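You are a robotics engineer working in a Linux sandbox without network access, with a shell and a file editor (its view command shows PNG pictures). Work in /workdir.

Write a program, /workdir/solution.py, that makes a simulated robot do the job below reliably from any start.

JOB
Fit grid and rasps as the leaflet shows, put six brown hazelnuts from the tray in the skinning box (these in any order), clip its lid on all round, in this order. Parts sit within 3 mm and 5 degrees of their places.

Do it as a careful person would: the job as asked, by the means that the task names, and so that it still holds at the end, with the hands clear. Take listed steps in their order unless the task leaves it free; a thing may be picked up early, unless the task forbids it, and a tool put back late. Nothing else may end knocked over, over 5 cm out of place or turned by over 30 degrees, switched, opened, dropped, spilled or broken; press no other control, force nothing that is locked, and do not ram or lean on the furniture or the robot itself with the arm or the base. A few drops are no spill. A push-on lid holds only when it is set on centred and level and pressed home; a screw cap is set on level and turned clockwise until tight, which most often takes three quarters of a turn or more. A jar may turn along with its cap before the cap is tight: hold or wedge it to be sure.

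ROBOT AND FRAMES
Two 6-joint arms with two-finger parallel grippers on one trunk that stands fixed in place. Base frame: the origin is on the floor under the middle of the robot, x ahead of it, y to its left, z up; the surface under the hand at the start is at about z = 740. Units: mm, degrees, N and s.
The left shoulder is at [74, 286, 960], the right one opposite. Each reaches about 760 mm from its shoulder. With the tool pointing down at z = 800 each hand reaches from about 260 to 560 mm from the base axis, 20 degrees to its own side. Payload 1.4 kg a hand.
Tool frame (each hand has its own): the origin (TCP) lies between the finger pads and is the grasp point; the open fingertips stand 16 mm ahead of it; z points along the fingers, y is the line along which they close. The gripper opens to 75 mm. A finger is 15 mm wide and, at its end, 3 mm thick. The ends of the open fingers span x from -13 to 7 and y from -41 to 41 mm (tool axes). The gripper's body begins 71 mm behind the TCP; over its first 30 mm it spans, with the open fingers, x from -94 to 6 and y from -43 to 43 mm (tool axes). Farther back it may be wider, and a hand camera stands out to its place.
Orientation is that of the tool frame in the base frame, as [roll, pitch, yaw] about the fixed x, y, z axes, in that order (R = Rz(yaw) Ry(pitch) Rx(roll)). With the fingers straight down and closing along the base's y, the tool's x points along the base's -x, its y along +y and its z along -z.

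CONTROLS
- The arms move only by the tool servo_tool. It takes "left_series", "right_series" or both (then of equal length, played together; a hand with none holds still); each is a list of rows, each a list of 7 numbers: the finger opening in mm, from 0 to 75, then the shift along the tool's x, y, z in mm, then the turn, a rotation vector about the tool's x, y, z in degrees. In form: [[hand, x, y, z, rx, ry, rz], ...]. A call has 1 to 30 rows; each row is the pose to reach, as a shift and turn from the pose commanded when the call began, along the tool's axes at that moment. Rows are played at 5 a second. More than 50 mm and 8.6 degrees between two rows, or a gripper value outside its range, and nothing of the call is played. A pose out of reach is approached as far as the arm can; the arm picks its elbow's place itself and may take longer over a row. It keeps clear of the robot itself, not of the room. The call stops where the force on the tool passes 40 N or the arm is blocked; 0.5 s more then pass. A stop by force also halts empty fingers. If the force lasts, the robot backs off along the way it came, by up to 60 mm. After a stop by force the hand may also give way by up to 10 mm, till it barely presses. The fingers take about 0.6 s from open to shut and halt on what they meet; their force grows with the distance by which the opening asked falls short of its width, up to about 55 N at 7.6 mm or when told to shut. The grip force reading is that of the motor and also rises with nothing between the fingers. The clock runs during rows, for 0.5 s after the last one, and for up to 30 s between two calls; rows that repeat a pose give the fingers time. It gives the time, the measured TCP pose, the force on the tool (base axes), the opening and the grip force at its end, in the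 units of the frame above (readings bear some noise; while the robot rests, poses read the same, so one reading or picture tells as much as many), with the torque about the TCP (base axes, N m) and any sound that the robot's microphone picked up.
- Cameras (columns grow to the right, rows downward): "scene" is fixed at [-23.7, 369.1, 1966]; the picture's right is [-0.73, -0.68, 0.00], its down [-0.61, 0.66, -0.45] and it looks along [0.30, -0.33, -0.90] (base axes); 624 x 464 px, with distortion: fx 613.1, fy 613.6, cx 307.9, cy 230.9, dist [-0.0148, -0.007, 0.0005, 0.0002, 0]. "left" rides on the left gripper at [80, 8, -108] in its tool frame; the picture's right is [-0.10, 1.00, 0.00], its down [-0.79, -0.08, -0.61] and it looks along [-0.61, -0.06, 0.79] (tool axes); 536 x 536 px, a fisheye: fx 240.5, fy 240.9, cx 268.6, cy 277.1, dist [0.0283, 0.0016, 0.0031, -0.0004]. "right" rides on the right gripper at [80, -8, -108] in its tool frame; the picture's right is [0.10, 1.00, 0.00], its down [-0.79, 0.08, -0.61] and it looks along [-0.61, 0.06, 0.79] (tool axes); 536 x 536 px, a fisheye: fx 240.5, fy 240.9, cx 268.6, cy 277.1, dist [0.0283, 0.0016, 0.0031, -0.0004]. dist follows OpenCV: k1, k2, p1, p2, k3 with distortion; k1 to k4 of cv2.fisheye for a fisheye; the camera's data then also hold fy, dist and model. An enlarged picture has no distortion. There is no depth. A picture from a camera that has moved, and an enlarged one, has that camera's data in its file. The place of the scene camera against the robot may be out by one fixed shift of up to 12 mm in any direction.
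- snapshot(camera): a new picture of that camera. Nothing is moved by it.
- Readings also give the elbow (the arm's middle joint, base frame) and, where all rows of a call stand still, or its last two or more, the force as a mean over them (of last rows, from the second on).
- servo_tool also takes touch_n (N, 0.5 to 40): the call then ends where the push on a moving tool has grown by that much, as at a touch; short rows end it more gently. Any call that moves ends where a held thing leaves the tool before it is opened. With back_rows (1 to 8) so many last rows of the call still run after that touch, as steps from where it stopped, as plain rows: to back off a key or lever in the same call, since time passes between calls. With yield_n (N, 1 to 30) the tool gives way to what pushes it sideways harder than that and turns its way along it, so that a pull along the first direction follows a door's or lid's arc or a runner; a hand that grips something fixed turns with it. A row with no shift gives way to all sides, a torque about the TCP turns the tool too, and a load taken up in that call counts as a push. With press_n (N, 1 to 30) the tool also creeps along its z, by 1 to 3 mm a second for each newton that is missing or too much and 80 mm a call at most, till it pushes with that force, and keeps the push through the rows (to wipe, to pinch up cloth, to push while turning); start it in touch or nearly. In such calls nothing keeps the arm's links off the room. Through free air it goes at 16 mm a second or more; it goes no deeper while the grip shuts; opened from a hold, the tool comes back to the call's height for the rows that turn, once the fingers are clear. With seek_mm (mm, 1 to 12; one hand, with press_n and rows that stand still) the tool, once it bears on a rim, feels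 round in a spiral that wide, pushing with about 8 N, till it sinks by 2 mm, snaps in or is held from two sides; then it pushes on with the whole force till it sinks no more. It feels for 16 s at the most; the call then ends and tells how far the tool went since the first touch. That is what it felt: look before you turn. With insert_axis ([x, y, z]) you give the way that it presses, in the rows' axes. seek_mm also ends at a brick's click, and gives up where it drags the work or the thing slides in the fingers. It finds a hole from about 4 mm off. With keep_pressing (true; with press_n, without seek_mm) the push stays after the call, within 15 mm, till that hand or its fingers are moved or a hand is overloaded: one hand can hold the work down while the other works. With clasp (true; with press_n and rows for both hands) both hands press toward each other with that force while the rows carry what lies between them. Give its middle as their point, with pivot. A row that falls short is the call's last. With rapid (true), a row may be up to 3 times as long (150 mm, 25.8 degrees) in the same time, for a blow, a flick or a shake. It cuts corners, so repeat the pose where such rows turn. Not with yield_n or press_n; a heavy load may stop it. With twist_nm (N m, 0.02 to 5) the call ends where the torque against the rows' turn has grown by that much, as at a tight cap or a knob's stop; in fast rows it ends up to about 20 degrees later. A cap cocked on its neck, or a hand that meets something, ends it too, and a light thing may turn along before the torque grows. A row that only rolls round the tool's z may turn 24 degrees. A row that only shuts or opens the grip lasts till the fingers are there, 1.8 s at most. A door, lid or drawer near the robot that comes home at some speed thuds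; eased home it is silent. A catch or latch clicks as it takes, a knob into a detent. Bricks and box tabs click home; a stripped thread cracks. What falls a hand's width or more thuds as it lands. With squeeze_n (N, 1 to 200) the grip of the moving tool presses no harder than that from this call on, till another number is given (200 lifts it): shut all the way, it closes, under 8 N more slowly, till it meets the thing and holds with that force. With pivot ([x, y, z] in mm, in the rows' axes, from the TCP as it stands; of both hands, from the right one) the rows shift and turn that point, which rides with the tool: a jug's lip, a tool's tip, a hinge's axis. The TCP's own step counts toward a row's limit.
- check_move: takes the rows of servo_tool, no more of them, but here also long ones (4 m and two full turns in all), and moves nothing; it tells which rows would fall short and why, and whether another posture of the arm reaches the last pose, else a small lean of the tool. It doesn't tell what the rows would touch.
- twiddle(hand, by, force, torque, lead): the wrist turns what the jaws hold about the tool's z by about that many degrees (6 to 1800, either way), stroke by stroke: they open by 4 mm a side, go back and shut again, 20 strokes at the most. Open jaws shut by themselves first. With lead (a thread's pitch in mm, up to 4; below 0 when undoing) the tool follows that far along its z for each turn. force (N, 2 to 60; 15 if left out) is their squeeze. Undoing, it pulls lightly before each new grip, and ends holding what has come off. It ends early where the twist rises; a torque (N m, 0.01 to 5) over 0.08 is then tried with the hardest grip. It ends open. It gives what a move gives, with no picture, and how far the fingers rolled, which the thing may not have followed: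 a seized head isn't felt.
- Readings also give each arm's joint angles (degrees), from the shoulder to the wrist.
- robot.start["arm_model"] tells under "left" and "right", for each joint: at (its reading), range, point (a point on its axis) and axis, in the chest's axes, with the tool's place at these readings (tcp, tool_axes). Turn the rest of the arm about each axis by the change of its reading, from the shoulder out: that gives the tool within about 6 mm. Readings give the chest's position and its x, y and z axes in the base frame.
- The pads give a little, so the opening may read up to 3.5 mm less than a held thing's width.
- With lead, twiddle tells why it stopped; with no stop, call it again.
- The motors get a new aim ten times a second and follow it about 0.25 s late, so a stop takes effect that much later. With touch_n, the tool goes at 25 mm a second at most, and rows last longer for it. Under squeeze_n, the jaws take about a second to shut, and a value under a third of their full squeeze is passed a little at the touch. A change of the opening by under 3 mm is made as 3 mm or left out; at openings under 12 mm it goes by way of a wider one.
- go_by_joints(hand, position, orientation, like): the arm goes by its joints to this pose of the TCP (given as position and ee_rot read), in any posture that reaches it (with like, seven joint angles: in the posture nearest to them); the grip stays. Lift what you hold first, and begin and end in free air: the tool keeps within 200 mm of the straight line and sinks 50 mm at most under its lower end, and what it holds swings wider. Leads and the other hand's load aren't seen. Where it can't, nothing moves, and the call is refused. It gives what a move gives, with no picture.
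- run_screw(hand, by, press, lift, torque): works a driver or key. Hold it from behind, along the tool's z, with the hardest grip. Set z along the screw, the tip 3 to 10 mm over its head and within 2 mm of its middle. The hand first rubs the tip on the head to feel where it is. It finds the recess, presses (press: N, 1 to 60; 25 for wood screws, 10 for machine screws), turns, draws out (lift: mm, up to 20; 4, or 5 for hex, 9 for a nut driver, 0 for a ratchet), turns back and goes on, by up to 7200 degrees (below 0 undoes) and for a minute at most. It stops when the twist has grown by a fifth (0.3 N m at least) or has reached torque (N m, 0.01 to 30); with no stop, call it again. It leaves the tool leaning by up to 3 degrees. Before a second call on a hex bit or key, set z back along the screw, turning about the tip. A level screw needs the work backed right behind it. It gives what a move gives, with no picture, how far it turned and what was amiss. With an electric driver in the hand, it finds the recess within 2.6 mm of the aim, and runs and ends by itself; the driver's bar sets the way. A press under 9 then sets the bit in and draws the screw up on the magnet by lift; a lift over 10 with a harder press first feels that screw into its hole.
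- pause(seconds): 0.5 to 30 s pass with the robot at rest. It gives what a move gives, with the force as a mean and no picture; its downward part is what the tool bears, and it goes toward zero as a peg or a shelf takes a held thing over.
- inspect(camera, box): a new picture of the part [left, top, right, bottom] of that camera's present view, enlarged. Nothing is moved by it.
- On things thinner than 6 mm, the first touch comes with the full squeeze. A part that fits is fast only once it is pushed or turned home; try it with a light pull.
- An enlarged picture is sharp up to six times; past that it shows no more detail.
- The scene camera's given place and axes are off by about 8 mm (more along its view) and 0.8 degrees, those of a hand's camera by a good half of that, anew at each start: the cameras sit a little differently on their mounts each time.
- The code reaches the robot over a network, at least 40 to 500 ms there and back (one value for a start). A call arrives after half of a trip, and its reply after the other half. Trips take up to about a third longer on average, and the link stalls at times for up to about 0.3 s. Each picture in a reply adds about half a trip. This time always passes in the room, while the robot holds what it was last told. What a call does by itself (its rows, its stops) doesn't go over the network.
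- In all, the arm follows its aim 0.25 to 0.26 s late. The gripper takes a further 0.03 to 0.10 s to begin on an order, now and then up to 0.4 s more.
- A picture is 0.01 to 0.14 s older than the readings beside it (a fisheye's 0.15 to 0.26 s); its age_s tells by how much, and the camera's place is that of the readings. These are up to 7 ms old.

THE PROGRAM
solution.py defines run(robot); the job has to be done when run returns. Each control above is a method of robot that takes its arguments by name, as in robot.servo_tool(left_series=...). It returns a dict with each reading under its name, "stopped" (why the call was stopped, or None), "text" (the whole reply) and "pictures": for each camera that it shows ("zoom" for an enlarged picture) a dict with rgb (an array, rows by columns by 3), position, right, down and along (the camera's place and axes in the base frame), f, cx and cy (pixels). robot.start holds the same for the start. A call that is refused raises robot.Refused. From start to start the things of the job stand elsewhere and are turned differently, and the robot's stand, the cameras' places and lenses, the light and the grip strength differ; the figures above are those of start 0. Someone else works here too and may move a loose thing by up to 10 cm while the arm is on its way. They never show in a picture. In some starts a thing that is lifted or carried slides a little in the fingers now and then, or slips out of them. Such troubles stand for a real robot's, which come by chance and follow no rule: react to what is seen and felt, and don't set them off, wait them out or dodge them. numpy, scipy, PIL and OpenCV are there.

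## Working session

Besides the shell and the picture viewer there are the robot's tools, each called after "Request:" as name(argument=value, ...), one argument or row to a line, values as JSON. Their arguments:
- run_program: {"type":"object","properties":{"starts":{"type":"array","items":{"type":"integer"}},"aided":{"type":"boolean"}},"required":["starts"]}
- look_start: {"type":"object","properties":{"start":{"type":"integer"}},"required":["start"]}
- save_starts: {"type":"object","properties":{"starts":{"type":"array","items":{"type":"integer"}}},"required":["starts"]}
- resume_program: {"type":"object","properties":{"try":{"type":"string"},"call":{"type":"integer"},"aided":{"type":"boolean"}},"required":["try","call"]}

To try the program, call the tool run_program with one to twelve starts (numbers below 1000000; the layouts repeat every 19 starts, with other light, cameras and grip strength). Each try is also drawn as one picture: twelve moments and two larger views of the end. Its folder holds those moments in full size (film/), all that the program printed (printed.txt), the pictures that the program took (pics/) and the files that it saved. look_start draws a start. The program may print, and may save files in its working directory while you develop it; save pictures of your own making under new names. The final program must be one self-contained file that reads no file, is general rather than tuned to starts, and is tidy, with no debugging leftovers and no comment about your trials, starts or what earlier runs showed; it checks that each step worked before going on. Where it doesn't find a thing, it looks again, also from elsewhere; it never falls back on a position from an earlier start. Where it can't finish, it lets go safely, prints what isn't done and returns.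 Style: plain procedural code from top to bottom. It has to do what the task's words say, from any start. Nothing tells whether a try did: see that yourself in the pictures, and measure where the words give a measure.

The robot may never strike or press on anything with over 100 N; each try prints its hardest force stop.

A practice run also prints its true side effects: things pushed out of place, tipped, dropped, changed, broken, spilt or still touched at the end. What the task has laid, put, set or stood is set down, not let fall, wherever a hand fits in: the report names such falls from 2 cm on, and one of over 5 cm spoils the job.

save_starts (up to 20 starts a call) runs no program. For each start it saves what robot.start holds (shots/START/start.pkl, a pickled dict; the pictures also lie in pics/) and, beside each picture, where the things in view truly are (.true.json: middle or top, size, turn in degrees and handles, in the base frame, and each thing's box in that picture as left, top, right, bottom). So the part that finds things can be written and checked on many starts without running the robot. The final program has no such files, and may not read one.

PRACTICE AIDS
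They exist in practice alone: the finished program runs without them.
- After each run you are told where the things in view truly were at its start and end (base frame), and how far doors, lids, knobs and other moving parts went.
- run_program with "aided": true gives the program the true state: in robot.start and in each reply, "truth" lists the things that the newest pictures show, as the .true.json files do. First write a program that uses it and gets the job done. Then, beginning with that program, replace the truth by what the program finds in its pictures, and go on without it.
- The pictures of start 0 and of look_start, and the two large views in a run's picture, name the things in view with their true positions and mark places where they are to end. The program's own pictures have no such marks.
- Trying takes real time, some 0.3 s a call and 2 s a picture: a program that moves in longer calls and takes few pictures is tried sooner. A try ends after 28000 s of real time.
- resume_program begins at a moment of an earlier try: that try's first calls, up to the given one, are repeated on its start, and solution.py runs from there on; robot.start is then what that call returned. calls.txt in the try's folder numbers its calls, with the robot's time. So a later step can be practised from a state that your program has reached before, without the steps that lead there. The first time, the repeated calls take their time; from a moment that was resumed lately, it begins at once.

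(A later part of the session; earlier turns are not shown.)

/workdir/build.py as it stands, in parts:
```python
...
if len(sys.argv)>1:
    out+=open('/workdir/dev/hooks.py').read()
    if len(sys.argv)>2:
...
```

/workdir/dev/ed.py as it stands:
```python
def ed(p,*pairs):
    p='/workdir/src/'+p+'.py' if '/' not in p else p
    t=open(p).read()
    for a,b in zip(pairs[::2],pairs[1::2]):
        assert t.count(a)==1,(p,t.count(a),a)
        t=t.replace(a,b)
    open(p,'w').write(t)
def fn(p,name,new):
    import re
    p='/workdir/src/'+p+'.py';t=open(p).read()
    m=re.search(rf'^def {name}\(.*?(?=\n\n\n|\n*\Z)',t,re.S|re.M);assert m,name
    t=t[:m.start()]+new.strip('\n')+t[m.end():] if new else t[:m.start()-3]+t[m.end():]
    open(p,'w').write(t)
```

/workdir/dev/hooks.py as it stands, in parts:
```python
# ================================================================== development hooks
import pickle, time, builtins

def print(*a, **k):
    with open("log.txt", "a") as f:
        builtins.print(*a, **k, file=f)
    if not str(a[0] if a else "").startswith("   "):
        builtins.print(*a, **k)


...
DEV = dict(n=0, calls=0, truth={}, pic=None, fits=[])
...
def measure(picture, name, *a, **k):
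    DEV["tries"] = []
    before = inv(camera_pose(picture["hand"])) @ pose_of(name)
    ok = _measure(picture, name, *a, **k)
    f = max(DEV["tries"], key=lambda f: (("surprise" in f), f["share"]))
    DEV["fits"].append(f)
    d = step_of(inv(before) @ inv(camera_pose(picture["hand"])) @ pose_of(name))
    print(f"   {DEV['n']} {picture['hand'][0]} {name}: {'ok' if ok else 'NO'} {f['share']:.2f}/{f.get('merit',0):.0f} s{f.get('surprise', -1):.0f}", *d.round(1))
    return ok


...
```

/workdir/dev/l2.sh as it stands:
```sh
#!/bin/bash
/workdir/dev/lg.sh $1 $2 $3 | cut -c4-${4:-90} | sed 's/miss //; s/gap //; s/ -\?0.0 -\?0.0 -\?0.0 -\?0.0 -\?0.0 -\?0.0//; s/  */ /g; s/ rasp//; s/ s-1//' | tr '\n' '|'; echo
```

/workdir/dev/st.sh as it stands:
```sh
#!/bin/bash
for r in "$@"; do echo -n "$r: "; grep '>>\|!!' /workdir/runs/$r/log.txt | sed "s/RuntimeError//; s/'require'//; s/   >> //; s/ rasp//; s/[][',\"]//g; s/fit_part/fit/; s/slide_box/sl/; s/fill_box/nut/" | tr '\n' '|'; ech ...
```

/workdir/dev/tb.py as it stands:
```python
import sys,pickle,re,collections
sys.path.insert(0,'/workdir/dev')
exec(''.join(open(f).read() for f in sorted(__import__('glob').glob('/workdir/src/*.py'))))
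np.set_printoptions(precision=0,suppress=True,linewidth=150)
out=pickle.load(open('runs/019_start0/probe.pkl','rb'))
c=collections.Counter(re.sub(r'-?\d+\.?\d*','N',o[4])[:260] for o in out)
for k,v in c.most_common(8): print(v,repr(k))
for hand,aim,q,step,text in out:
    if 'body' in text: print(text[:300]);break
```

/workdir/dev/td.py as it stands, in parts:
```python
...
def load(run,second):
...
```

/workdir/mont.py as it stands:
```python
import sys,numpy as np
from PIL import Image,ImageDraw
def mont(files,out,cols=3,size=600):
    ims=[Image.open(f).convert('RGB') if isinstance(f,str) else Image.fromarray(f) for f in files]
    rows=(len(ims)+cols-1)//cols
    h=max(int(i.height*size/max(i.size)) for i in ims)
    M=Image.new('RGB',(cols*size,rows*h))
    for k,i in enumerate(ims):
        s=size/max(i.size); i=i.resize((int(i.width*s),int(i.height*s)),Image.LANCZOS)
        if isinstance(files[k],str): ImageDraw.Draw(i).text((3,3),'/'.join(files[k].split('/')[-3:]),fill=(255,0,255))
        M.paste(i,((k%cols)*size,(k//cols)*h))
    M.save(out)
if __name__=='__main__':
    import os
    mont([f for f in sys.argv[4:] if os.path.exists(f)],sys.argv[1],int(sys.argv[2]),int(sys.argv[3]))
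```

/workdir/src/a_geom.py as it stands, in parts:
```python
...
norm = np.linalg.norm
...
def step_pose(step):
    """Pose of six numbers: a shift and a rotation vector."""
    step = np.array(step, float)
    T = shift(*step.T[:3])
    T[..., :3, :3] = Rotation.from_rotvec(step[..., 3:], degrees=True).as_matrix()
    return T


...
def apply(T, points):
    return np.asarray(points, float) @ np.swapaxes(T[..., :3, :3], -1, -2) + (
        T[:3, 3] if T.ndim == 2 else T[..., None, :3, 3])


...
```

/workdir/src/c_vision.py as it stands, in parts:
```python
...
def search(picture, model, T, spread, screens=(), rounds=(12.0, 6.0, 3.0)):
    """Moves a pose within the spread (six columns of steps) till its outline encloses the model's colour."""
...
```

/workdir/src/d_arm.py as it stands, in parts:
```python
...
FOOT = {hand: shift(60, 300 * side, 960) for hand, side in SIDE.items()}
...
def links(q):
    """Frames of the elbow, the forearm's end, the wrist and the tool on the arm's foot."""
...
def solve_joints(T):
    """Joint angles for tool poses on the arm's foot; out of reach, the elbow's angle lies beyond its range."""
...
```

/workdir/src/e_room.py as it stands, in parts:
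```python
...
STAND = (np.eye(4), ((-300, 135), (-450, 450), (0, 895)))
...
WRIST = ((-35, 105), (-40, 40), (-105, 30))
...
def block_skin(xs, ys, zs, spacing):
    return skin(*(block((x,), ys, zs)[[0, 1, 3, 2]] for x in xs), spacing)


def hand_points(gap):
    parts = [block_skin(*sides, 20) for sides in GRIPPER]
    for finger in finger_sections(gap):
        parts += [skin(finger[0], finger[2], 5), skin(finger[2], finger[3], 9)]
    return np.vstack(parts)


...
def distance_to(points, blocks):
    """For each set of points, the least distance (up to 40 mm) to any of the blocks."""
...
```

```bash
cd /workdir && cat >> dev/tb.py <<'EOF'
import cv2
def pts(hand,q):
    _,fore,_,tool=[FOOT[hand]@l for l in links(q)]
    return np.vstack([apply(tool,hand_points(75)),apply(fore,block_skin(*WRIST,20))])
free=[];hit=[]
for hand,aim,q,step,text in out:
    if 'body' in text:
        s=float(re.search(r'short by ([\d.]+) mm',text).group(1))
        f=1-s/norm(step[:3])
        T=links(aim)[-1]@step_pose(step*f)
        hit.append(pts(hand,solve_joints(T)))
    else: free.append(pts(hand,q))
res=[]
for x in range(100,260,10):
  for z in range(800,1000,10):
    for y in (150,250,350,450):
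      b=[(np.eye(4),((-300,x),(-y,y),(0,z)))]
      dh=distance_to(np.array(hit)[:,::3],b);df=distance_to(np.array(free)[:,::3],b)
      res.append((np.mean(abs(dh))+np.mean(np.maximum(-df,0))*3,x,y,z))
res.sort();print(np.array(res[:8]))
x,y,z=res[0][1:]
b=[(np.eye(4),((-300,x),(-y,y),(0,z)))]
print(np.sort(distance_to(np.array(hit),b)));print(np.sort(distance_to(np.array(free),b))[:40])
print(np.sort(distance_to(np.array(hit),[STAND])))
EOF
python3 dev/tb.py | tail -22
```

```text
10 "left hand would fall short: row N (row N: the arm would meet the robot's body; short by N mm and N degrees; no clear posture reaches the last pose from here; it does with the tool turned by [N, N, N] degrees about the base axes)"
2 "left hand would fall short: row N (row N: the arm would meet the robot's body; short by N mm and N degrees; another posture of the arm reaches the last pose)"
1 "right hand would fall short: row N (row N: the arm would meet the robot's body; short by N mm and N degrees; another posture of the arm reaches the last pose)"
left hand would fall short: row 1 (row 1: the arm would meet the robot's body; short by 83.0 mm and 24.0 degrees; no clear posture reaches the last pose from here)
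[[ 10. 160. 450. 870.]
 [ 10. 170. 450. 850.]
 [ 11. 170. 450. 860.]
 [ 11. 160. 450. 860.]
 [ 11. 160. 350. 870.]
 [ 11. 170. 350. 850.]
 [ 11. 170. 350. 860.]
 [ 11. 160. 450. 880.]]
[-13. -10.  -9.  -8.  -6.  -6.  -5.  -5.  -4.  -3.  -2.  -1.  -1.  -1.  -1.  -0.  -0.  -0.  -0.  -0.  -0.  -0.  -0.  -0.   0.   0.   0.   1.   1.
   1.   1.   1.   1.   1.   1.   1.   1.   1.   1.   1.   1.   1.   1.   1.   1.   2.   2.   2.   2.   2.   2.   2.   2.   2.   2.   2.   3.   3.
   3.   3.   4.   4.   4.   4.   4.   4.   4.   4.   4.   5.   5.   5.   5.   5.   5.   5.   6.   6.   6.   6.   6.   6.   6.   6.   6.   7.   9.
  16.  18.  21.  22.  24.  25.  26.  30.  30.  31.  31.  31.  36.  37.  38.  40.  40.  40.  40.  40.  40.]
[-17.  -9.  -8.  -6.  -6.  -4.  -3.   0.   0.   2.   2.   3.   5.   6.   6.   7.   7.   8.   8.   8.  10.  11.  12.  12.  12.  13.  13.  14.  14.
  14.  14.  14.  14.  15.  16.  16.  17.  19.  19.  20.]
[-30. -29. -28. -24. -21. -18. -14. -13. -11.  -6.  -2.  -0.  -0.   0.   0.   2.   4.   5.   5.   5.   6.   8.   9.  11.  12.  13.  13.  13.  13.
  13.  13.  14.  14.  14.  15.  16.  16.  16.  16.  17.  17.  18.  18.  18.  18.  18.  19.  19.  19.  20.  20.  20.  21.  21.  21.  21.  21.  22.
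  22.  22.  22.  22.  22.  23.  23.  23.  23.  24.  24.  24.  24.  24.  24.  25.  25.  25.  25.  26.  26.  26.  26.  27.  27.  27.  29.  30.  30.
  30.  30.  31.  31.  31.  31.  31.  31.  31.  31.  33.  36.  40.  40.  40.  40.  40.  40.  40.  40.  40.]
```

```bash
cd /workdir && cat >> dev/tb.py <<'EOF'
print('far hits')
for h,d in zip(hit,distance_to(np.array(hit),b)):
    if d>12: k=h[:,0].argmin(); print(round(d),h[k],h[:,2].min().round(),end=' | ')
print('\nfree near')
for h in free:
    k=h[:,0].argmin()
    if h[k,0]<125: print(h[k],end=' ')
EOF
python3 dev/tb.py | tail -4; grep -n "out of reach" runs/018_start15/log.txt | head -3 | cut -c1-220; python3 - <<'EOF'
import pickle,glob
exec(''.join(open(f).read() for f in sorted(glob.glob('/workdir/src/*.py'))))
np.set_printoptions(precision=0,suppress=True,linewidth=150)
_,fore,_,tool=[FOOT['right']@l for l in links((66,37,103,30,-2,66))]
p=np.vstack([apply(tool,hand_points(75)),apply(fore,block_skin(*WRIST,20))])
print(p[p[:,0].argmin()],tool[:3,3],distance_to(p,[(np.eye(4),((-300,165),(-450,450),(0,875)))]))
EOF
```

```text
far hits
31 [121. 321. 977.] 901.0 | 16 [114. 251. 949.] 806.0 | 21 [ 89. 210. 975.] 845.0 | 31 [115. 229. 924.] 795.0 | 37 [ 87. 208. 976.] 868.0 | 40 [105. 264. 996.] 920.0 | 36 [  95.  261. 1030.] 902.0 | 24 [  80.  351. 1026.] 894.0 | 40 [  71. -359. 1185.] 912.0 | 40 [ 110. -285. 1010.] 889.0 | 38 [ 120. -264.  994.] 867.0 | 30 [ 116. -315. 1018.] 873.0 | 25 [  50. -225. 1031.] 895.0 | 26 [  91. -253. 1036.] 896.0 | 40 [ 106. -267.  996.] 872.0 | 22 [ 125. -337.  957.] 892.0 | 18 [ 123. -372.  931.] 888.0 | 40 [ 115. -283. 1000.] 886.0 | 31 [ 103. -187. 1018.] 900.0 | 30 [ 124. -283.  949.] 814.0 | 40 [ 126. -296.  981.] 850.0 | 
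free near
[113. 465. 961.] [ 109.  187. 1166.] [  16.  155. 1050.] [ 49. -45. 984.] [  81.   56. 1017.] [ 107.  385. 1005.] [  67.  186. 1180.] [ 57.  42. 996.] [102. 250. 989.] [  87.  243. 1034.] [ 92. -45. 959.] [ 51. 491. 941.] [ 69. 469. 954.] [ 45. 116. 958.] [ 120.  346. 1009.] [  58.  114. 1004.] [  91.  400. 1003.] [ 88. 207. 958.] [ 114.  441. 1021.] [109. 184. 878.] [  36. -463.  936.] [ 110.   -1. 1070.] [ 120.  152. 1009.] [  72. -428. 1075.] [ 103.   93. 1035.] [ 104. -317. 1030.] [  15. -147. 1069.] [  83. -180.  994.] [  52.   -4. 1045.] [  44.  -31. 1042.] [  93. -428.  999.] [  62.  -43. 1045.] [ 116. -210. 1049.] [  57.    5. 1029.] [ 122. -391.  942.] [  97. -414. 1007.] [  77. -387.  997.] [ 56.  25. 992.] [ 104.   44. 1029.] [120. 151. 890.] [  94. -490.  988.] [ 83.  16. 939.] [-17.  42. 990.] [ 109. -101.  932.] [  85. -419.  969.] [ 117. -435. 1053.] [ 33. -12. 982.] [  90. -394. 1042.] [  88. -129.  968.] [ 105. -239.  999.] 515:   ! 410 None right hand out of reach, approached as far as the arm can: row 7 (row 7: the arm would meet the robot's body; short by 7.0 mm and 2.0 degrees)
518:   ! 415 None right hand out of reach, approached as far as the arm can: row 11 (row 11: joint 4 at its end (1 is at the shoulder); short by 2.0 mm and 7.0 degrees)
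519:   ! 416 None right hand out of reach, approached as far as the arm can: row 2 (row 2: joint 4 at its end (1 is at the shoulder); short by 3.0 mm and 7.0 degrees)
[148.  73. 835.] [267.  52. 783.] -16.90488620871895
```

```bash
cd /workdir && dev/st.sh 018_start12 018_start3 018_start11; cat dev/lg.sh; grep -h " box: ok" runs/017_start{0,6,10}/log.txt runs/018_start{12,17,18,3}/log.txt | awk '{split($5,a,"/"); print int(a[2]/4)*4}' | sort -n | uniq -c | tr '\n' ' '
```

```text
018_start12: 6 survey|20 calibrate|41 survey|64 fit grid|64 sl|   !! 72 (the grid isnt seen in the fingers) fit fetch lift watch|75 survey|   !! 89 (the second isnt found) survey find_rasps guess |91 survey|   !! 105 (the second isnt found) survey find_rasps guess |107 put_down right grid|115 survey|138 fit grid|138 sl|165 fit first|165 sl|204 fit second|204 sl|244 nut|261 nut|279 nut|297 nut|313 nut|330 nut|348 nut|352 fit_lid|352 sl|379 clip_lid|414 put_box_back|414 sl|
018_start3: 6 survey|20 calibrate|43 survey|66 fit grid|66 sl|95 fit first|95 sl|134 fit second|134 sl|   !! 145 (no hand can get at the second) fit fetch take |150 survey|172 fit second|172 sl|   !! 193 (the second was missed) fit fetch take close_on |198 survey|222 fit second|222 sl|231 hand_over right second|231 put_down right second|241 sl|   !! 286 (the second isnt seated) fit |290 survey|308 nut|325 nut|341 nut|358 nut|374 nut|391 nut|407 nut|411 fit_lid|411 sl|502 clip_lid|531 sl|554 put_box_back|554 sl|568 sl|
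018_start11: 6 survey|20 calibrate|41 survey|70 fit grid|70 sl|99 fit first|99 sl|142 fit second|142 sl|163 hand_over left second|163 put_down left second|169 sl|   !! 174 (the second isnt where it was) fit fetch take close_on |179 survey|203 fit second|203 sl|   !! 211 (the second isnt seen in the fingers) fit fetch lift watch|214 survey|232 fit second|256 nut|   !! 268 (a pose is out of the arms reach) nut set_nut_in travel |271 survey|288 nut|   !! 288 (a pose is out of the arms reach) nut set_nut_in travel |291 survey|308 nut|   !! 308 (a pose is out of the arms reach) nut set_nut_in travel |311 put_down right nut|   !! 311 KeyError(rest) put_down|
#!/bin/bash
# lg.sh run from to
awk -v a=$2 -v b=$3 '{n=($1==">"||$1=="!")?$2:$1; if(n+0>0) c=n+0; if(c>=a&&c<=b) print}' /workdir/runs/$1/log.txt | grep -v '^  File\|^    ' | cut -c1-170
      9 8       3 12       1 16       1 28       1 32       4 36       1 40       3 48       3 52       1 56       3 60       5 64       5 68      10 72       5 76      12 80      16 84       9 88      10 92      18 96       7 100      11 104      23 108      10 112      16 116      14 120       9 124      10 128      14 132      15 136      21 140      15 144      13 148      13 152      17 156      10 160       5 164      16 168      19 172       9 176      15 180      20 184      31 188      20 192      27 196      20 200      24 204      17 208      20 212       8 216       9 220      12 224      21 228      17 232      16 236      17 240      12 244      16 248      19 252      13 256       7 260       3 264      16 268      14 272      14 276      13 280       1 284       3 292 
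```

```bash
cd /workdir && dev/l2.sh 018_start12 64 107; rm -f v/*; ls runs/018_start12/o0[789]*.jpg | tr '\n' ' '; python3 mont.py v/a.jpg 4 380 runs/018_start12/o0{68,72,78,80,82,85,87,89}.jpg
```

```text
64 r first: ok 1.00/76 s2 -3.1 -3.0 2.4 -1.0 1.2 -1.2|64 r first: ok 1.00/59 s0 0.7 -0.4 0.1 -0.2 -0.0 0.2|64 r first: NO 0.00/0|64 r first: ok 1.00/21 s0 -0.0 0.7 -0.3 0.1 0.0 0.0|64 r first: ok 0.94/23 s1 0.2 0.3 -0.3 -0.0 -0.0 -0.1|64 r first: ok 0.85/35 s2 4.0 2.7 2.0 1.0 -0.8 -1.7|64 r first: ok 0.81/36 s0 -0.5 0.1 0.4 0.0 0.0 0.2|64 r first: NO 0.00/0|64 r first: ok 1.00/16 s0 0.1 -0.6 -0.2 -0.1 0.0 -0.0|64 r first: ok 0.73/11 s1 -0.1 -0.6 -0.4 -0.0 0.0 -0.1|64 r first: ok 0.86/40 s1 1.4 -1.2 -2.1 1.1 1.8 0.5|64 r first: ok 0.82/35 s2 1.6 -1.0 -1.4 0.2 0.1 0.3|64 r first: NO 0.00/0|64 r first: ok 1.00/16 s0 -0.2 0.5 0.4 -0.1 -0.0 -0.0|64 r first: ok 0.72/10 s1 -0.2 0.2 0.3 -0.0 -0.0 0.1|64 r first: ok 1.00/54 s1 -1.1 1.1 -2.2 -1.7 -1.3 1.0|64 r first: ok 0.87/41 s1 -1.5 0.7 -1.1 0.1 -0.0 0.3|64 r first: NO 0.00/0|64 r first: ok 0.70/7 s1 0.2 -0.8 0.3 0.1 0.0 0.0|64 r first: ok 0.73/11 s1 0.4 0.1 0.2 0.0 0.1 0.0|64 r second: ok 0.96/54 s2 0.9 -2.8 -1.4 -1.7 -1.3 0.2|64 r second: ok 1.00/40 s1 -0.2 0.8 0.3 0.1 -0.0 0.1|64 r second: ok 0.81/19 s1 0.9 0.3 0.1 -0.1 -0.2 0.0|64 r second: ok 1.00/14 s2 -0.0 -0.4 -0.2 -0.2 -0.0 0.0|64 r second: ok 0.93/31 s2 0.7 0.7 -0.2 0.1 -0.2 0.2|64 r second: ok 0.92/36 s1 0.1 2.6 -0.5 1.2 1.2 0.6|64 r second: ok 0.82/20 s1 -0.2 -0.6 -0.1 0.1 0.1 -0.2|64 r second: ok 0.80/9 s1 -0.7 -0.1 0.1 0.2 0.2 -0.0|64 r second: ok 1.00/11 s3 0.1 0.5 -0.3 0.3 0.0 0.1|64 r second: ok 0.74/14 s1 -0.6 -0.6 -0.3 -0.1 0.1 0.1|64 r second: ok 0.98/32 s1 -1.1 -0.8 -0.4 -1.4 1.5 0.4|64 r second: ok 0.94/43 s7 0.3 1.2 2.5 -1.3 0.5 -0.1|64 r second: ok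 0.80/16 s2 0.5 -0.3 -0.1 -0.2 0.2 -0.1|64 r second: ok 0.96/12 s3 -0.2 -0.0 0.4 -0.4 -0.1 -0.0|64 r second: ok 0.80/23 s3 0.4 -0.5 0.1 0.1 0.2 -0.1|64 r second: ok 0.84/22 s0 -0.3 0.6 -0.5 0.5 1.3 0.3|64 r second: ok 0.87/31 s5 0.8 -0.5 0.7 2.8 0.5 -0.3|64 r second: ok 0.68/8 s0 -0.0 -0.2 -0.2 0.1 0.0 0.0|64 r second: ok 1.00/10 s3 0.3 -0.0 0.9 0.4 0.1 0.0|64 r second: ok 0.74/12 s1 -0.5 0.5 0.4 -0.1 0.0 -0.1|found lid [477. 261. 740. -0. -0. 116.]; grid [421. 63. 740. -0. 0. 79.]; box [5|>> 64 fit_part grid|>> 64 slide_box|66 r grid: ok 0.81/185 s1 -1.1 -0.0 0.1 -0.0 -0.1 -0.2|> 67 r -0.5 -0.4 -1.1 34.2|68 r grid: ok 0.78/154 s2 -0.7 -0.1 -0.6 0.0 0.0 0.0|> 69 r 0.2 0.2 -0.2 34.2|> 71 r -2.1 -1.5 -3.7 11.7 [ 68.4 162.4 16.2]|72 r grid: NO 0.56/62|72 r grid: NO 0.56/64|72 r grid: NO 0.57/63|72 r grid: NO 0.57/63|!! 72 RuntimeError("the grid isn't seen in the fingers") ['fit_part', 'fetch', 'lift', |back: the grid isn't seen in the fingers|> 73 l -0.3 -0.7 -1.5 75.0|> 75 r 0.2 -1.6 -3.3 11.7 [ 66.9 162.1 102.6]|>> 75 survey|89 l box: ok 0.92/232 s1 -0.8 -1.0 0.6 -0.0 0.1 -0.1|89 r box: ok 0.72/108 s1 -0.0 0.8 -0.0 -0.1 0.0 0.1|89 r box: ok 0.89/207 s1 0.5 0.2 0.1 0.0 -0.0 0.1|89 r box: ok 0.81/116 s0 0.0 -0.7 0.2 -0.1 -0.0 0.0|89 l box: ok 0.91/106 s1 0.3 -0.6 -0.0 -0.1 -0.0 -0.0|89 l box: ok 0.92/232 s1 -1.5 1.4 0.8 -0.0 0.1 -0.2|89 r box: ok 0.72/111 s1 0.0 1.3 0.0 -0.0 0.0 0.1|89 r box: ok 0.89/207 s1 0.5 0.3 0.0 0.0 -0.0 0.1|89 r box: ok 0.81/116 s0 0.1 -0.7 0.2 -0.1 -0.0 0.0|89 l box: ok 0.91/106 s1 0.2 -0.5 -0.0 -0.1 -0.0 -0.0|89 l box: ok 0.92/229 s28 -0.8 -11.7 0.6 -0.1 -0.0 18.5|89 r box: ok 0.72/111 s1 -1.1 -0.7 -0.4 -0.0 0.1 0.4|89 r box: ok 0.89/207 s1 0.3 -0.5 0.1 0.0 -0.0 0.1|89 r box: ok 0.80/112 s1 -0.2 -1.1 0.2 -0.1 0.0 0.0|89 l box: ok 0.92/110 s2 0.4 -1.0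 -0.1 -0.1 -0.1 -0.0|89 l box: ok 0.92/232 s26 -3.1 4.2 1.2 -0.1 0.1 19.5|89 r box: ok 0.73/113 s0 0.4 -0.1 -0.3 0.0 0.0 0.1|89 r box: ok 0.88/204 s1 0.6 1.5 -0.1 0.1 -0.0 0.2|89 r box: ok 0.81/118 s0 0.1 0.0 0.1 -0.0 -0.0 0.1|89 l box: ok 0.88/96 s1 -0.1 -0.1 0.1 -0.0 -0.0 -0.0|89 l box: ok 0.93/237 s28 -2.1 -14.7 -0.7 -0.0 -0.1 -16.2|89 r box: ok 0.71/106 s1 -0.2 -2.3 -0.2 -0.1 0.1 0.0|89 r box: ok 0.88/204 s1 0.5 -0.8 0.2 -0.0 -0.0 -0.0|89 r box: ok 0.80/114 s1 -0.1 -1.4 0.3 -0.1 0.0 -0.0|89 l box: ok 0.92/108 s2 0.6 -1.2 -0.1 -0.1 -0.1 -0.0|89 r tray: ok 0.81/19 s3 -0.0 -1.3 -0.1 -0.0 0.1 0.0|89 r tray: ok 0.92/31 s0 -0.5 1.3 0.2 0.0 0.0 -0.2|89 r tray: ok 0.67/15 s2 -0.1 1.0 -0.2 0.0 0.0 -0.0|89 l tray: ok 1.00/27 s1 0.1 -0.7 0.0 -0.0 -0.0 -0.0|89 l tray: ok 0.98/50 s1 -0.1 0.1 -0.2 -0.0 0.0 0.0|89 r tray: ok 0.81/19 s3 -0.6 -1.9 -0.1 -0.0 0.1 -0.7|89 r tray: ok 0.92/31 s0 -0.6 1.2 0.2 0.0 0.0 -0.2|89 r tray: ok 0.63/13 s2 -0.1 0.9 -0.2 0.0 0.0 -0.0|89 l tray: ok 1.00/27 s1 0.1 -0.8 0.0 -0.0 -0.0 -0.0|89 l tray: ok 0.98/50 s1 -0.1 0.0 -0.2 -0.0 0.0 0.0|89 r tray: ok 0.79/16 s15 17.0 8.6 0.1 -0.0 -0.3 -2.3|89 r tray: ok 0.92/29 s5 0.6 3.9 0.1 0.1 0.0 0.5|89 r tray: NO 0.53/8|89 l tray: ok 0.87/15 s1 0.6 0.3 0.4 0.0 -0.0 0.1|89 l tray: ok 0.66/24 s7 -2.2 -1.7 -1.6 -0.1 -0.1 0.3|89 r tray: ok 0.69/11 s18 -21.4 2.6 0.4 0.1 0.3 0.4|89 r tray: ok 0.72/14 s1 -1.1 -0.1 0.0 0.0 0.1 0.1|89 r tray: ok 0.63/13 s1 -0.4 -0.0 0.2 0.0 0.0 -0.2|89 l tray: ok 0.96/23 s1 -1.3 -0.3 0.4 -0.0 -0.0 -0.1|89 l tray: ok 0.65/12 s2 -0.3 0.1 -0.5 0.0 0.0 0.0|89 r tray: ok 0.81/19 s11 11.4 -7.9 -0.3 -0.2 0.1 0.4|89 r tray: ok 0.92/31 s1 1.5 0.4 0.0 0.0 -0.0 -0.2|89 r tray: NO 0.61/11|89 l tray: ok 1.00/27 s1 0.4 -0.7 0.2 0.0 -0.0 -0.0|89 l tray: ok 0.98/50 s1 0.1 -0.0 -0.1 -0.0 0.0 0.0|89 l lid: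 ok 1.00/53 s0 -0.4 -0.5 0.4 -0.0 0.1 -0.1|89 l lid: ok 0.94/40 s0 -0.1 -0.0 0.1 -0.0 -0.0 0.1|89 l lid: ok 1.00/40 s0|89 r lid: ok 0.99/42 s1 0.7 0.6 0.0 0.0 -0.0 0.1|89 r lid: ok 0.91/38 s0 -0.2 -0.5 0.1 -0.0 0.0 -0.0|89 l lid: ok 1.00/53 s0 2.1 -1.0 0.3 -0.0 0.0 0.1|89 l lid: ok 0.94/40 s0 0.1 0.0 0.0 -0.0 0.0 0.1|89 l lid: ok 1.00/40 s0 0.1 -0.0 -0.0 0.0 -0.0 -0.0|89 r lid: ok 0.99/42 s1 0.8 0.6 0.0 0.0 -0.0 0.1|89 r lid: ok 0.91/38 s0 -0.1 -0.5 0.1 -0.0 0.0 -0.0|!! 89 RuntimeError("the second isn't found") ['survey', 'find_rasps', 'guess', 're|found lid [477. 261. 740. -0. -0. 116.]; grid [ 457. -343. 952. 8. 15. 60.]; |back: the second isn't found|> 90 l -0.9 -0.9 -2.2 75.0|>> 91 survey|105 r box: ok 0.74/120 s1 0.3 1.3 -0.2 0.1 0.0 -0.2|105 l box: ok 0.91/226 s1 0.4 -0.6 -0.1 0.0 -0.0 0.3|105 r box: ok 0.89/202 s1 0.4 0.1 0.0 0.1 -0.0 -0.0|105 r box: ok 0.84/135 s0 0.0 -0.5 0.2 -0.1 0.0 0.1|105 l box: ok 0.92/102 s1 -0.0 -0.3 -0.1 -0.0 -0.0 -0.0|105 r box: ok 0.71/109 s2 0.9 1.8 0.1 0.1 -0.0 -4.2|105 l box: ok 0.91/226 s0 0.1 -0.2 -0.2 0.0 -0.0 0.0|105 r box: ok 0.89/200 s1 0.3 0.1 0.0 0.1 -0.0 -0.1|105 r box: ok 0.84/135 s0 0.0 -0.6 0.2 -0.1 -0.0 0.0|105 l box: ok 0.92/101 s1 -0.1 -0.3 -0.1 -0.0 -0.0 -0.0|105 r box: ok 0.67/90 s2 1.1 1.0 0.2 0.2 -0.1 -0.5|105 l box: ok 0.77/136 s9 2.8 -4.6 -0.9 0.0 -0.1 0.7|105 r box: ok 0.69/96 s2 -1.1 -1.9 -0.3 -0.1 0.1 -0.2|105 r box: NO 0.61/54|105 l box: ok 0.74/57 s2 1.0 -1.0 0.4 -0.1 -0.0 0.2|105 r box: NO 0.00/0|105 l box: NO 0.00/0|105 r box: ok 0.67/80 s0 -0.3 -0.2 -0.0 0.0 0.0 0.2|105 l box: ok 0.79/125 s2 -1.2 4.1 0.4 0.1 0.1 -0.3|105 r box: NO 0.00/0|105 r box: ok 0.67/88 s2 -0.6 -0.8 -0.5 0.2 -0.1 -1.0|105 l box: ok 0.70/102 s6 -0.2 1.5 0.1 -0.2 -0.0 -0.9|105 r box: ok 0.64/75 s1 -0.1 0.9 -0.3 0.1 -0.0 0.1|105 r box: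 NO 0.60/53|105 l box: ok 0.67/37 s4 1.4 -3.3 -0.5 -0.1 -0.1 0.2|105 r tray: ok 0.91/25 s1 -0.8 -0.5 -0.1 -0.0 0.1 -0.1|105 r tray: ok 0.94/30 s0 -0.1 0.7 0.2 0.0 0.0 0.0|105 r tray: ok 0.65/15 s2 -0.2 0.8 0.1 0.1 0.0 -0.3|105 l tray: ok 1.00/26 s1 -0.1 -0.4 -0.2 -0.0 0.0 0.0|105 l tray: ok 0.98/50 s1 0.2 -0.4 -0.1 -0.0 0.0 0.0|105 r tray: ok 0.91/25 s1 -0.1 0.5 -0.1 -0.0 0.1 0.5|105 r tray: ok 0.94/30 s0 -0.0 0.8 0.2 0.0 0.0 0.0|105 r tray: NO 0.62/12|105 l tray: ok 1.00/26 s1 -0.2 -0.5 -0.2 -0.0 0.0 0.0|105 l tray: ok 0.98/48 s1 0.1 -0.4 -0.1 -0.0 0.0 0.0|105 r tray: ok 0.78/15 s17 -13.1 14.3 0.6 0.1 0.1 -0.0|105 r tray: ok 0.71/14 s1 -1.0 0.7 0.3 0.1 0.0 0.5|105 r tray: NO 0.50/6|105 l tray: ok 0.92/18 s2 -1.1 0.1 -0.2 -0.0 0.1 0.0|105 l tray: ok 0.66/18 s1 -0.4 -0.1 -0.3 0.0 0.1 0.0|105 r tray: ok 0.84/19 s16 18.3 -3.9 0.4 -0.0 -0.2 -2.5|105 r tray: ok 0.68/12 s1 1.5 0.2 -0.1 0.0 -0.1 0.4|105 r tray: NO 0.58/11|105 l tray: ok 0.92/18 s2 1.2 0.4 0.2 0.0 -0.0 0.1|105 l tray: ok 0.66/20 s2 0.6 0.3 -0.2 -0.0 -0.0 0.0|105 r tray: ok 0.91/25 s7 10.8 -5.3 -0.3 -0.2 0.0 -1.9|105 r tray: ok 0.94/30 s1 1.6 0.1 0.0 0.0 -0.1 0.0|105 r tray: ok 0.63/13 s2 0.3 0.4 0.1 0.1 -0.0 -0.3|105 l tray: ok 1.00/26 s1 0.1 -0.6 0.0 -0.0 -0.0 0.0|105 l tray: ok 0.98/53 s1 0.2 -0.5 0.0 -0.0 -0.0 0.0|105 l lid: ok 1.00/65 s0 -0.2 -0.2 0.3 0.0 0.1 -0.1|105 l lid: ok 0.98/43 s0 -0.1 -0.0 -0.0 -0.0 -0.0 0.1|105 l lid: ok 0.98/36 s0 -0.1 0.3 0.0 0.0 0.0 -0.1|105 r lid: ok 0.99/35 s0 0.4 -0.1 0.2 -0.0 -0.0 0.0|105 r lid: ok 0.90/36 s0 -0.1 -0.3 0.1 -0.0 0.0 -0.0|105 l lid: ok 1.00/65 s0 2.3 -0.6 0.2 0.0 0.0 -0.2|105 l lid: ok 0.98/43 s0 0.2 -0.0 -0.1 -0.0 -0.0 0.1|105 l lid: ok 0.99/37 s0 -0.0 0.2 -0.0 0.0 -0.0 -0.1|105 r lid: ok 0.99/35 s0 0.4 -0.1 0.2 -0.0 -0.0 0.0|105 r lid: ok 0.90/36 s0 -0.1 -0.3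 0.1 -0.0 0.0 -0.0|!! 105 RuntimeError("the second isn't found") ['survey', 'find_rasps', 'guess', 'r|found lid [477. 261. 740. -0. -0. 116.]; grid [ 449. -324. 949. 9. 15. 59.]; |back: the second isn't found|> 106 l 0.1 -0.3 -0.1 75.0|>> 107 put_down right grid|
runs/018_start12/o072.jpg runs/018_start12/o078.jpg runs/018_start12/o080.jpg runs/018_start12/o082.jpg runs/018_start12/o085.jpg runs/018_start12/o087.jpg runs/018_start12/o089.jpg runs/018_start12/o094.jpg runs/018_start12/o096.jpg runs/018_start12/o098.jpg 
```

```bash
cd /workdir && python3 - <<'EOF'
import sys;sys.path.insert(0,'dev')
from ed import *
ed('/workdir/dev/hooks.py','''    print(f"   {DEV['n']} {picture''','''    print(" " * (sys._getframe(1).f_code.co_name == "remeasure") + f"   {DEV['n']} {picture''','import pickle, time, builtins','import pickle, time, builtins, sys')
EOF
python3 mont.py v/a.jpg 3 440 runs/018_start12/o0{68,72,78,82,85,87}.jpg
```

```text
(no output)
```

View /workdir/v/a.jpg

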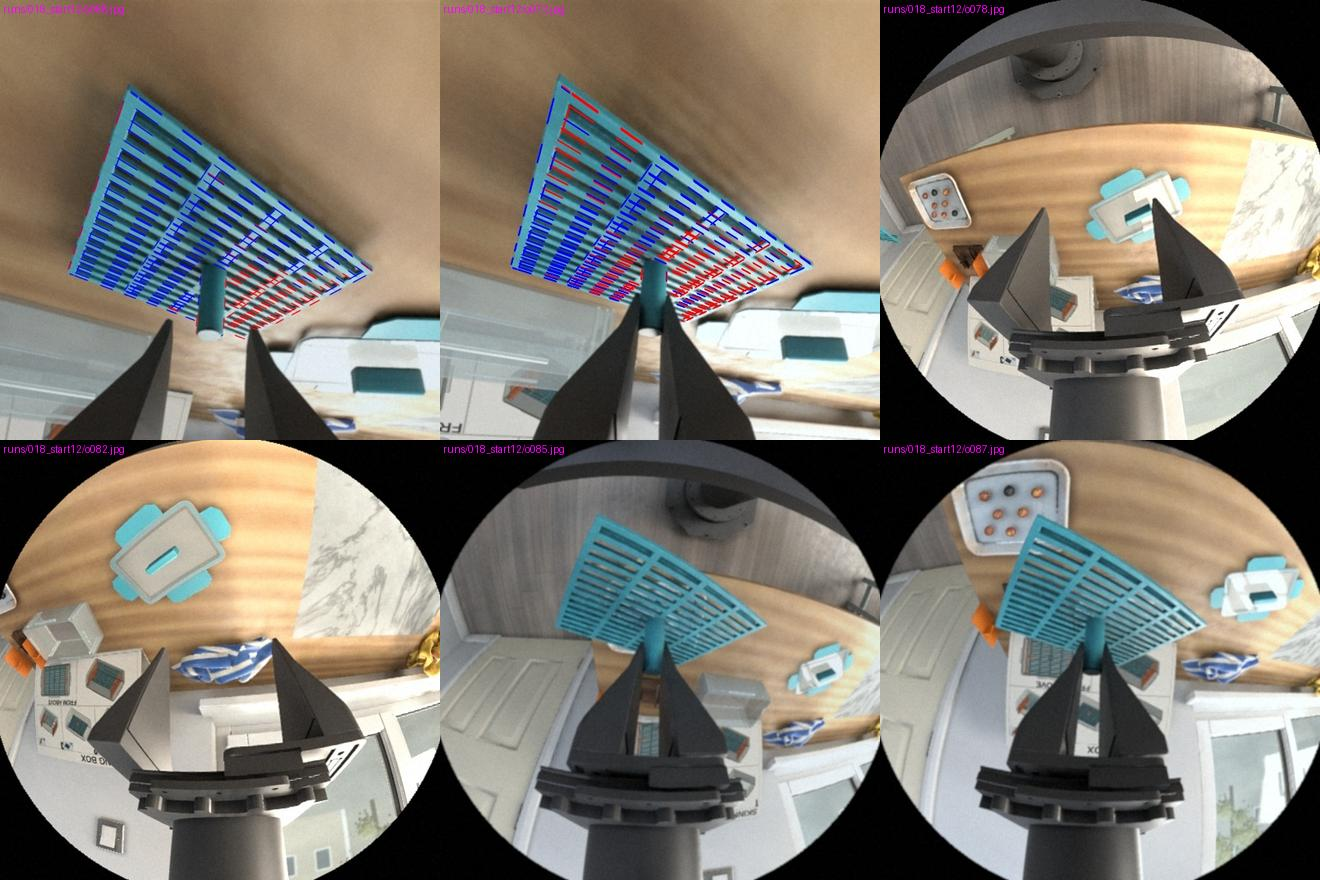

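```bash
cd /workdir && cat dev/mv.py | head -30; python3 - <<'EOF'
import pickle,numpy as np
l=pickle.load(open('/workdir/runs/018_start12/log072.pkl','rb'))
im=l['pic']['rgb'];s=im.shape[0]/440
print(im.shape)
for x,y in ((270,255),(290,270),(310,268)):
    print([tuple(int(v) for v in im[int(y*s)+k,int(x*s)]) for k in range(0,14,2)])
EOF
```

```text
from util import *
import os
s=load_src();np.set_printoptions(precision=1,suppress=True,linewidth=190)
def use(l):
    s.state.update(l['state']);s.things.clear();s.things.update(l['things']);s.arms.update(l['arms'])
if __name__=='__main__':
  run,a,b,name=sys.argv[1],int(sys.argv[2]),int(sys.argv[3]),sys.argv[4]
  M=pickle.load(open(f'../runs/{run}/moves.pkl','rb'))
  idx=sorted(int(os.path.basename(f)[3:-4]) for f in glob.glob(f'../runs/{run}/log*.pkl'))
  for m in M:
    if a<=m['call']<=b:
        i=min([i for i in idx if i>m['call']] or idx[-1:])
        l=pickle.load(open(f'../runs/{run}/log{i:03d}.pkl','rb'))
        if l['things'][name]['carrier'] not in s.SIDE: l=pickle.load(open(f'../runs/{run}/log{max(j for j in idx if j<m["call"]):03d}.pkl','rb'))
        use(l);h=m['h'];s.arms[h]['q']=m['q']
        R=s.inv(s.pose_of('box'))@s.pose_of(name)
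        if R[0,0]<0:R=s.spin(2,180)@R
        tr=[t['centre'] for t in l['truth'] if t['name'] in('skinning box',name)] if i==m['call']+1 else ''
        print(m['call'],len(m['path']),s.step_of(R),'lag',(s.tool_pose(h)-s.tool_pose(h,m['path'][-1]))[:3,3],'dq',m['q']-m['path'][-1],tr)
(536, 536, 3)
[(140, 145, 138), (75, 98, 103), (58, 100, 107), (121, 165, 172), (191, 230, 234), (200, 233, 236), (197, 213, 210)]
[(153, 193, 200), (155, 192, 199), (207, 242, 247), (214, 237, 237), (197, 199, 190), (135, 145, 138), (65, 98, 100)]
[(63, 100, 103), (126, 172, 180), (193, 239, 244), (205, 240, 246), (213, 229, 224), (218, 212, 198), (142, 149, 140)]
```

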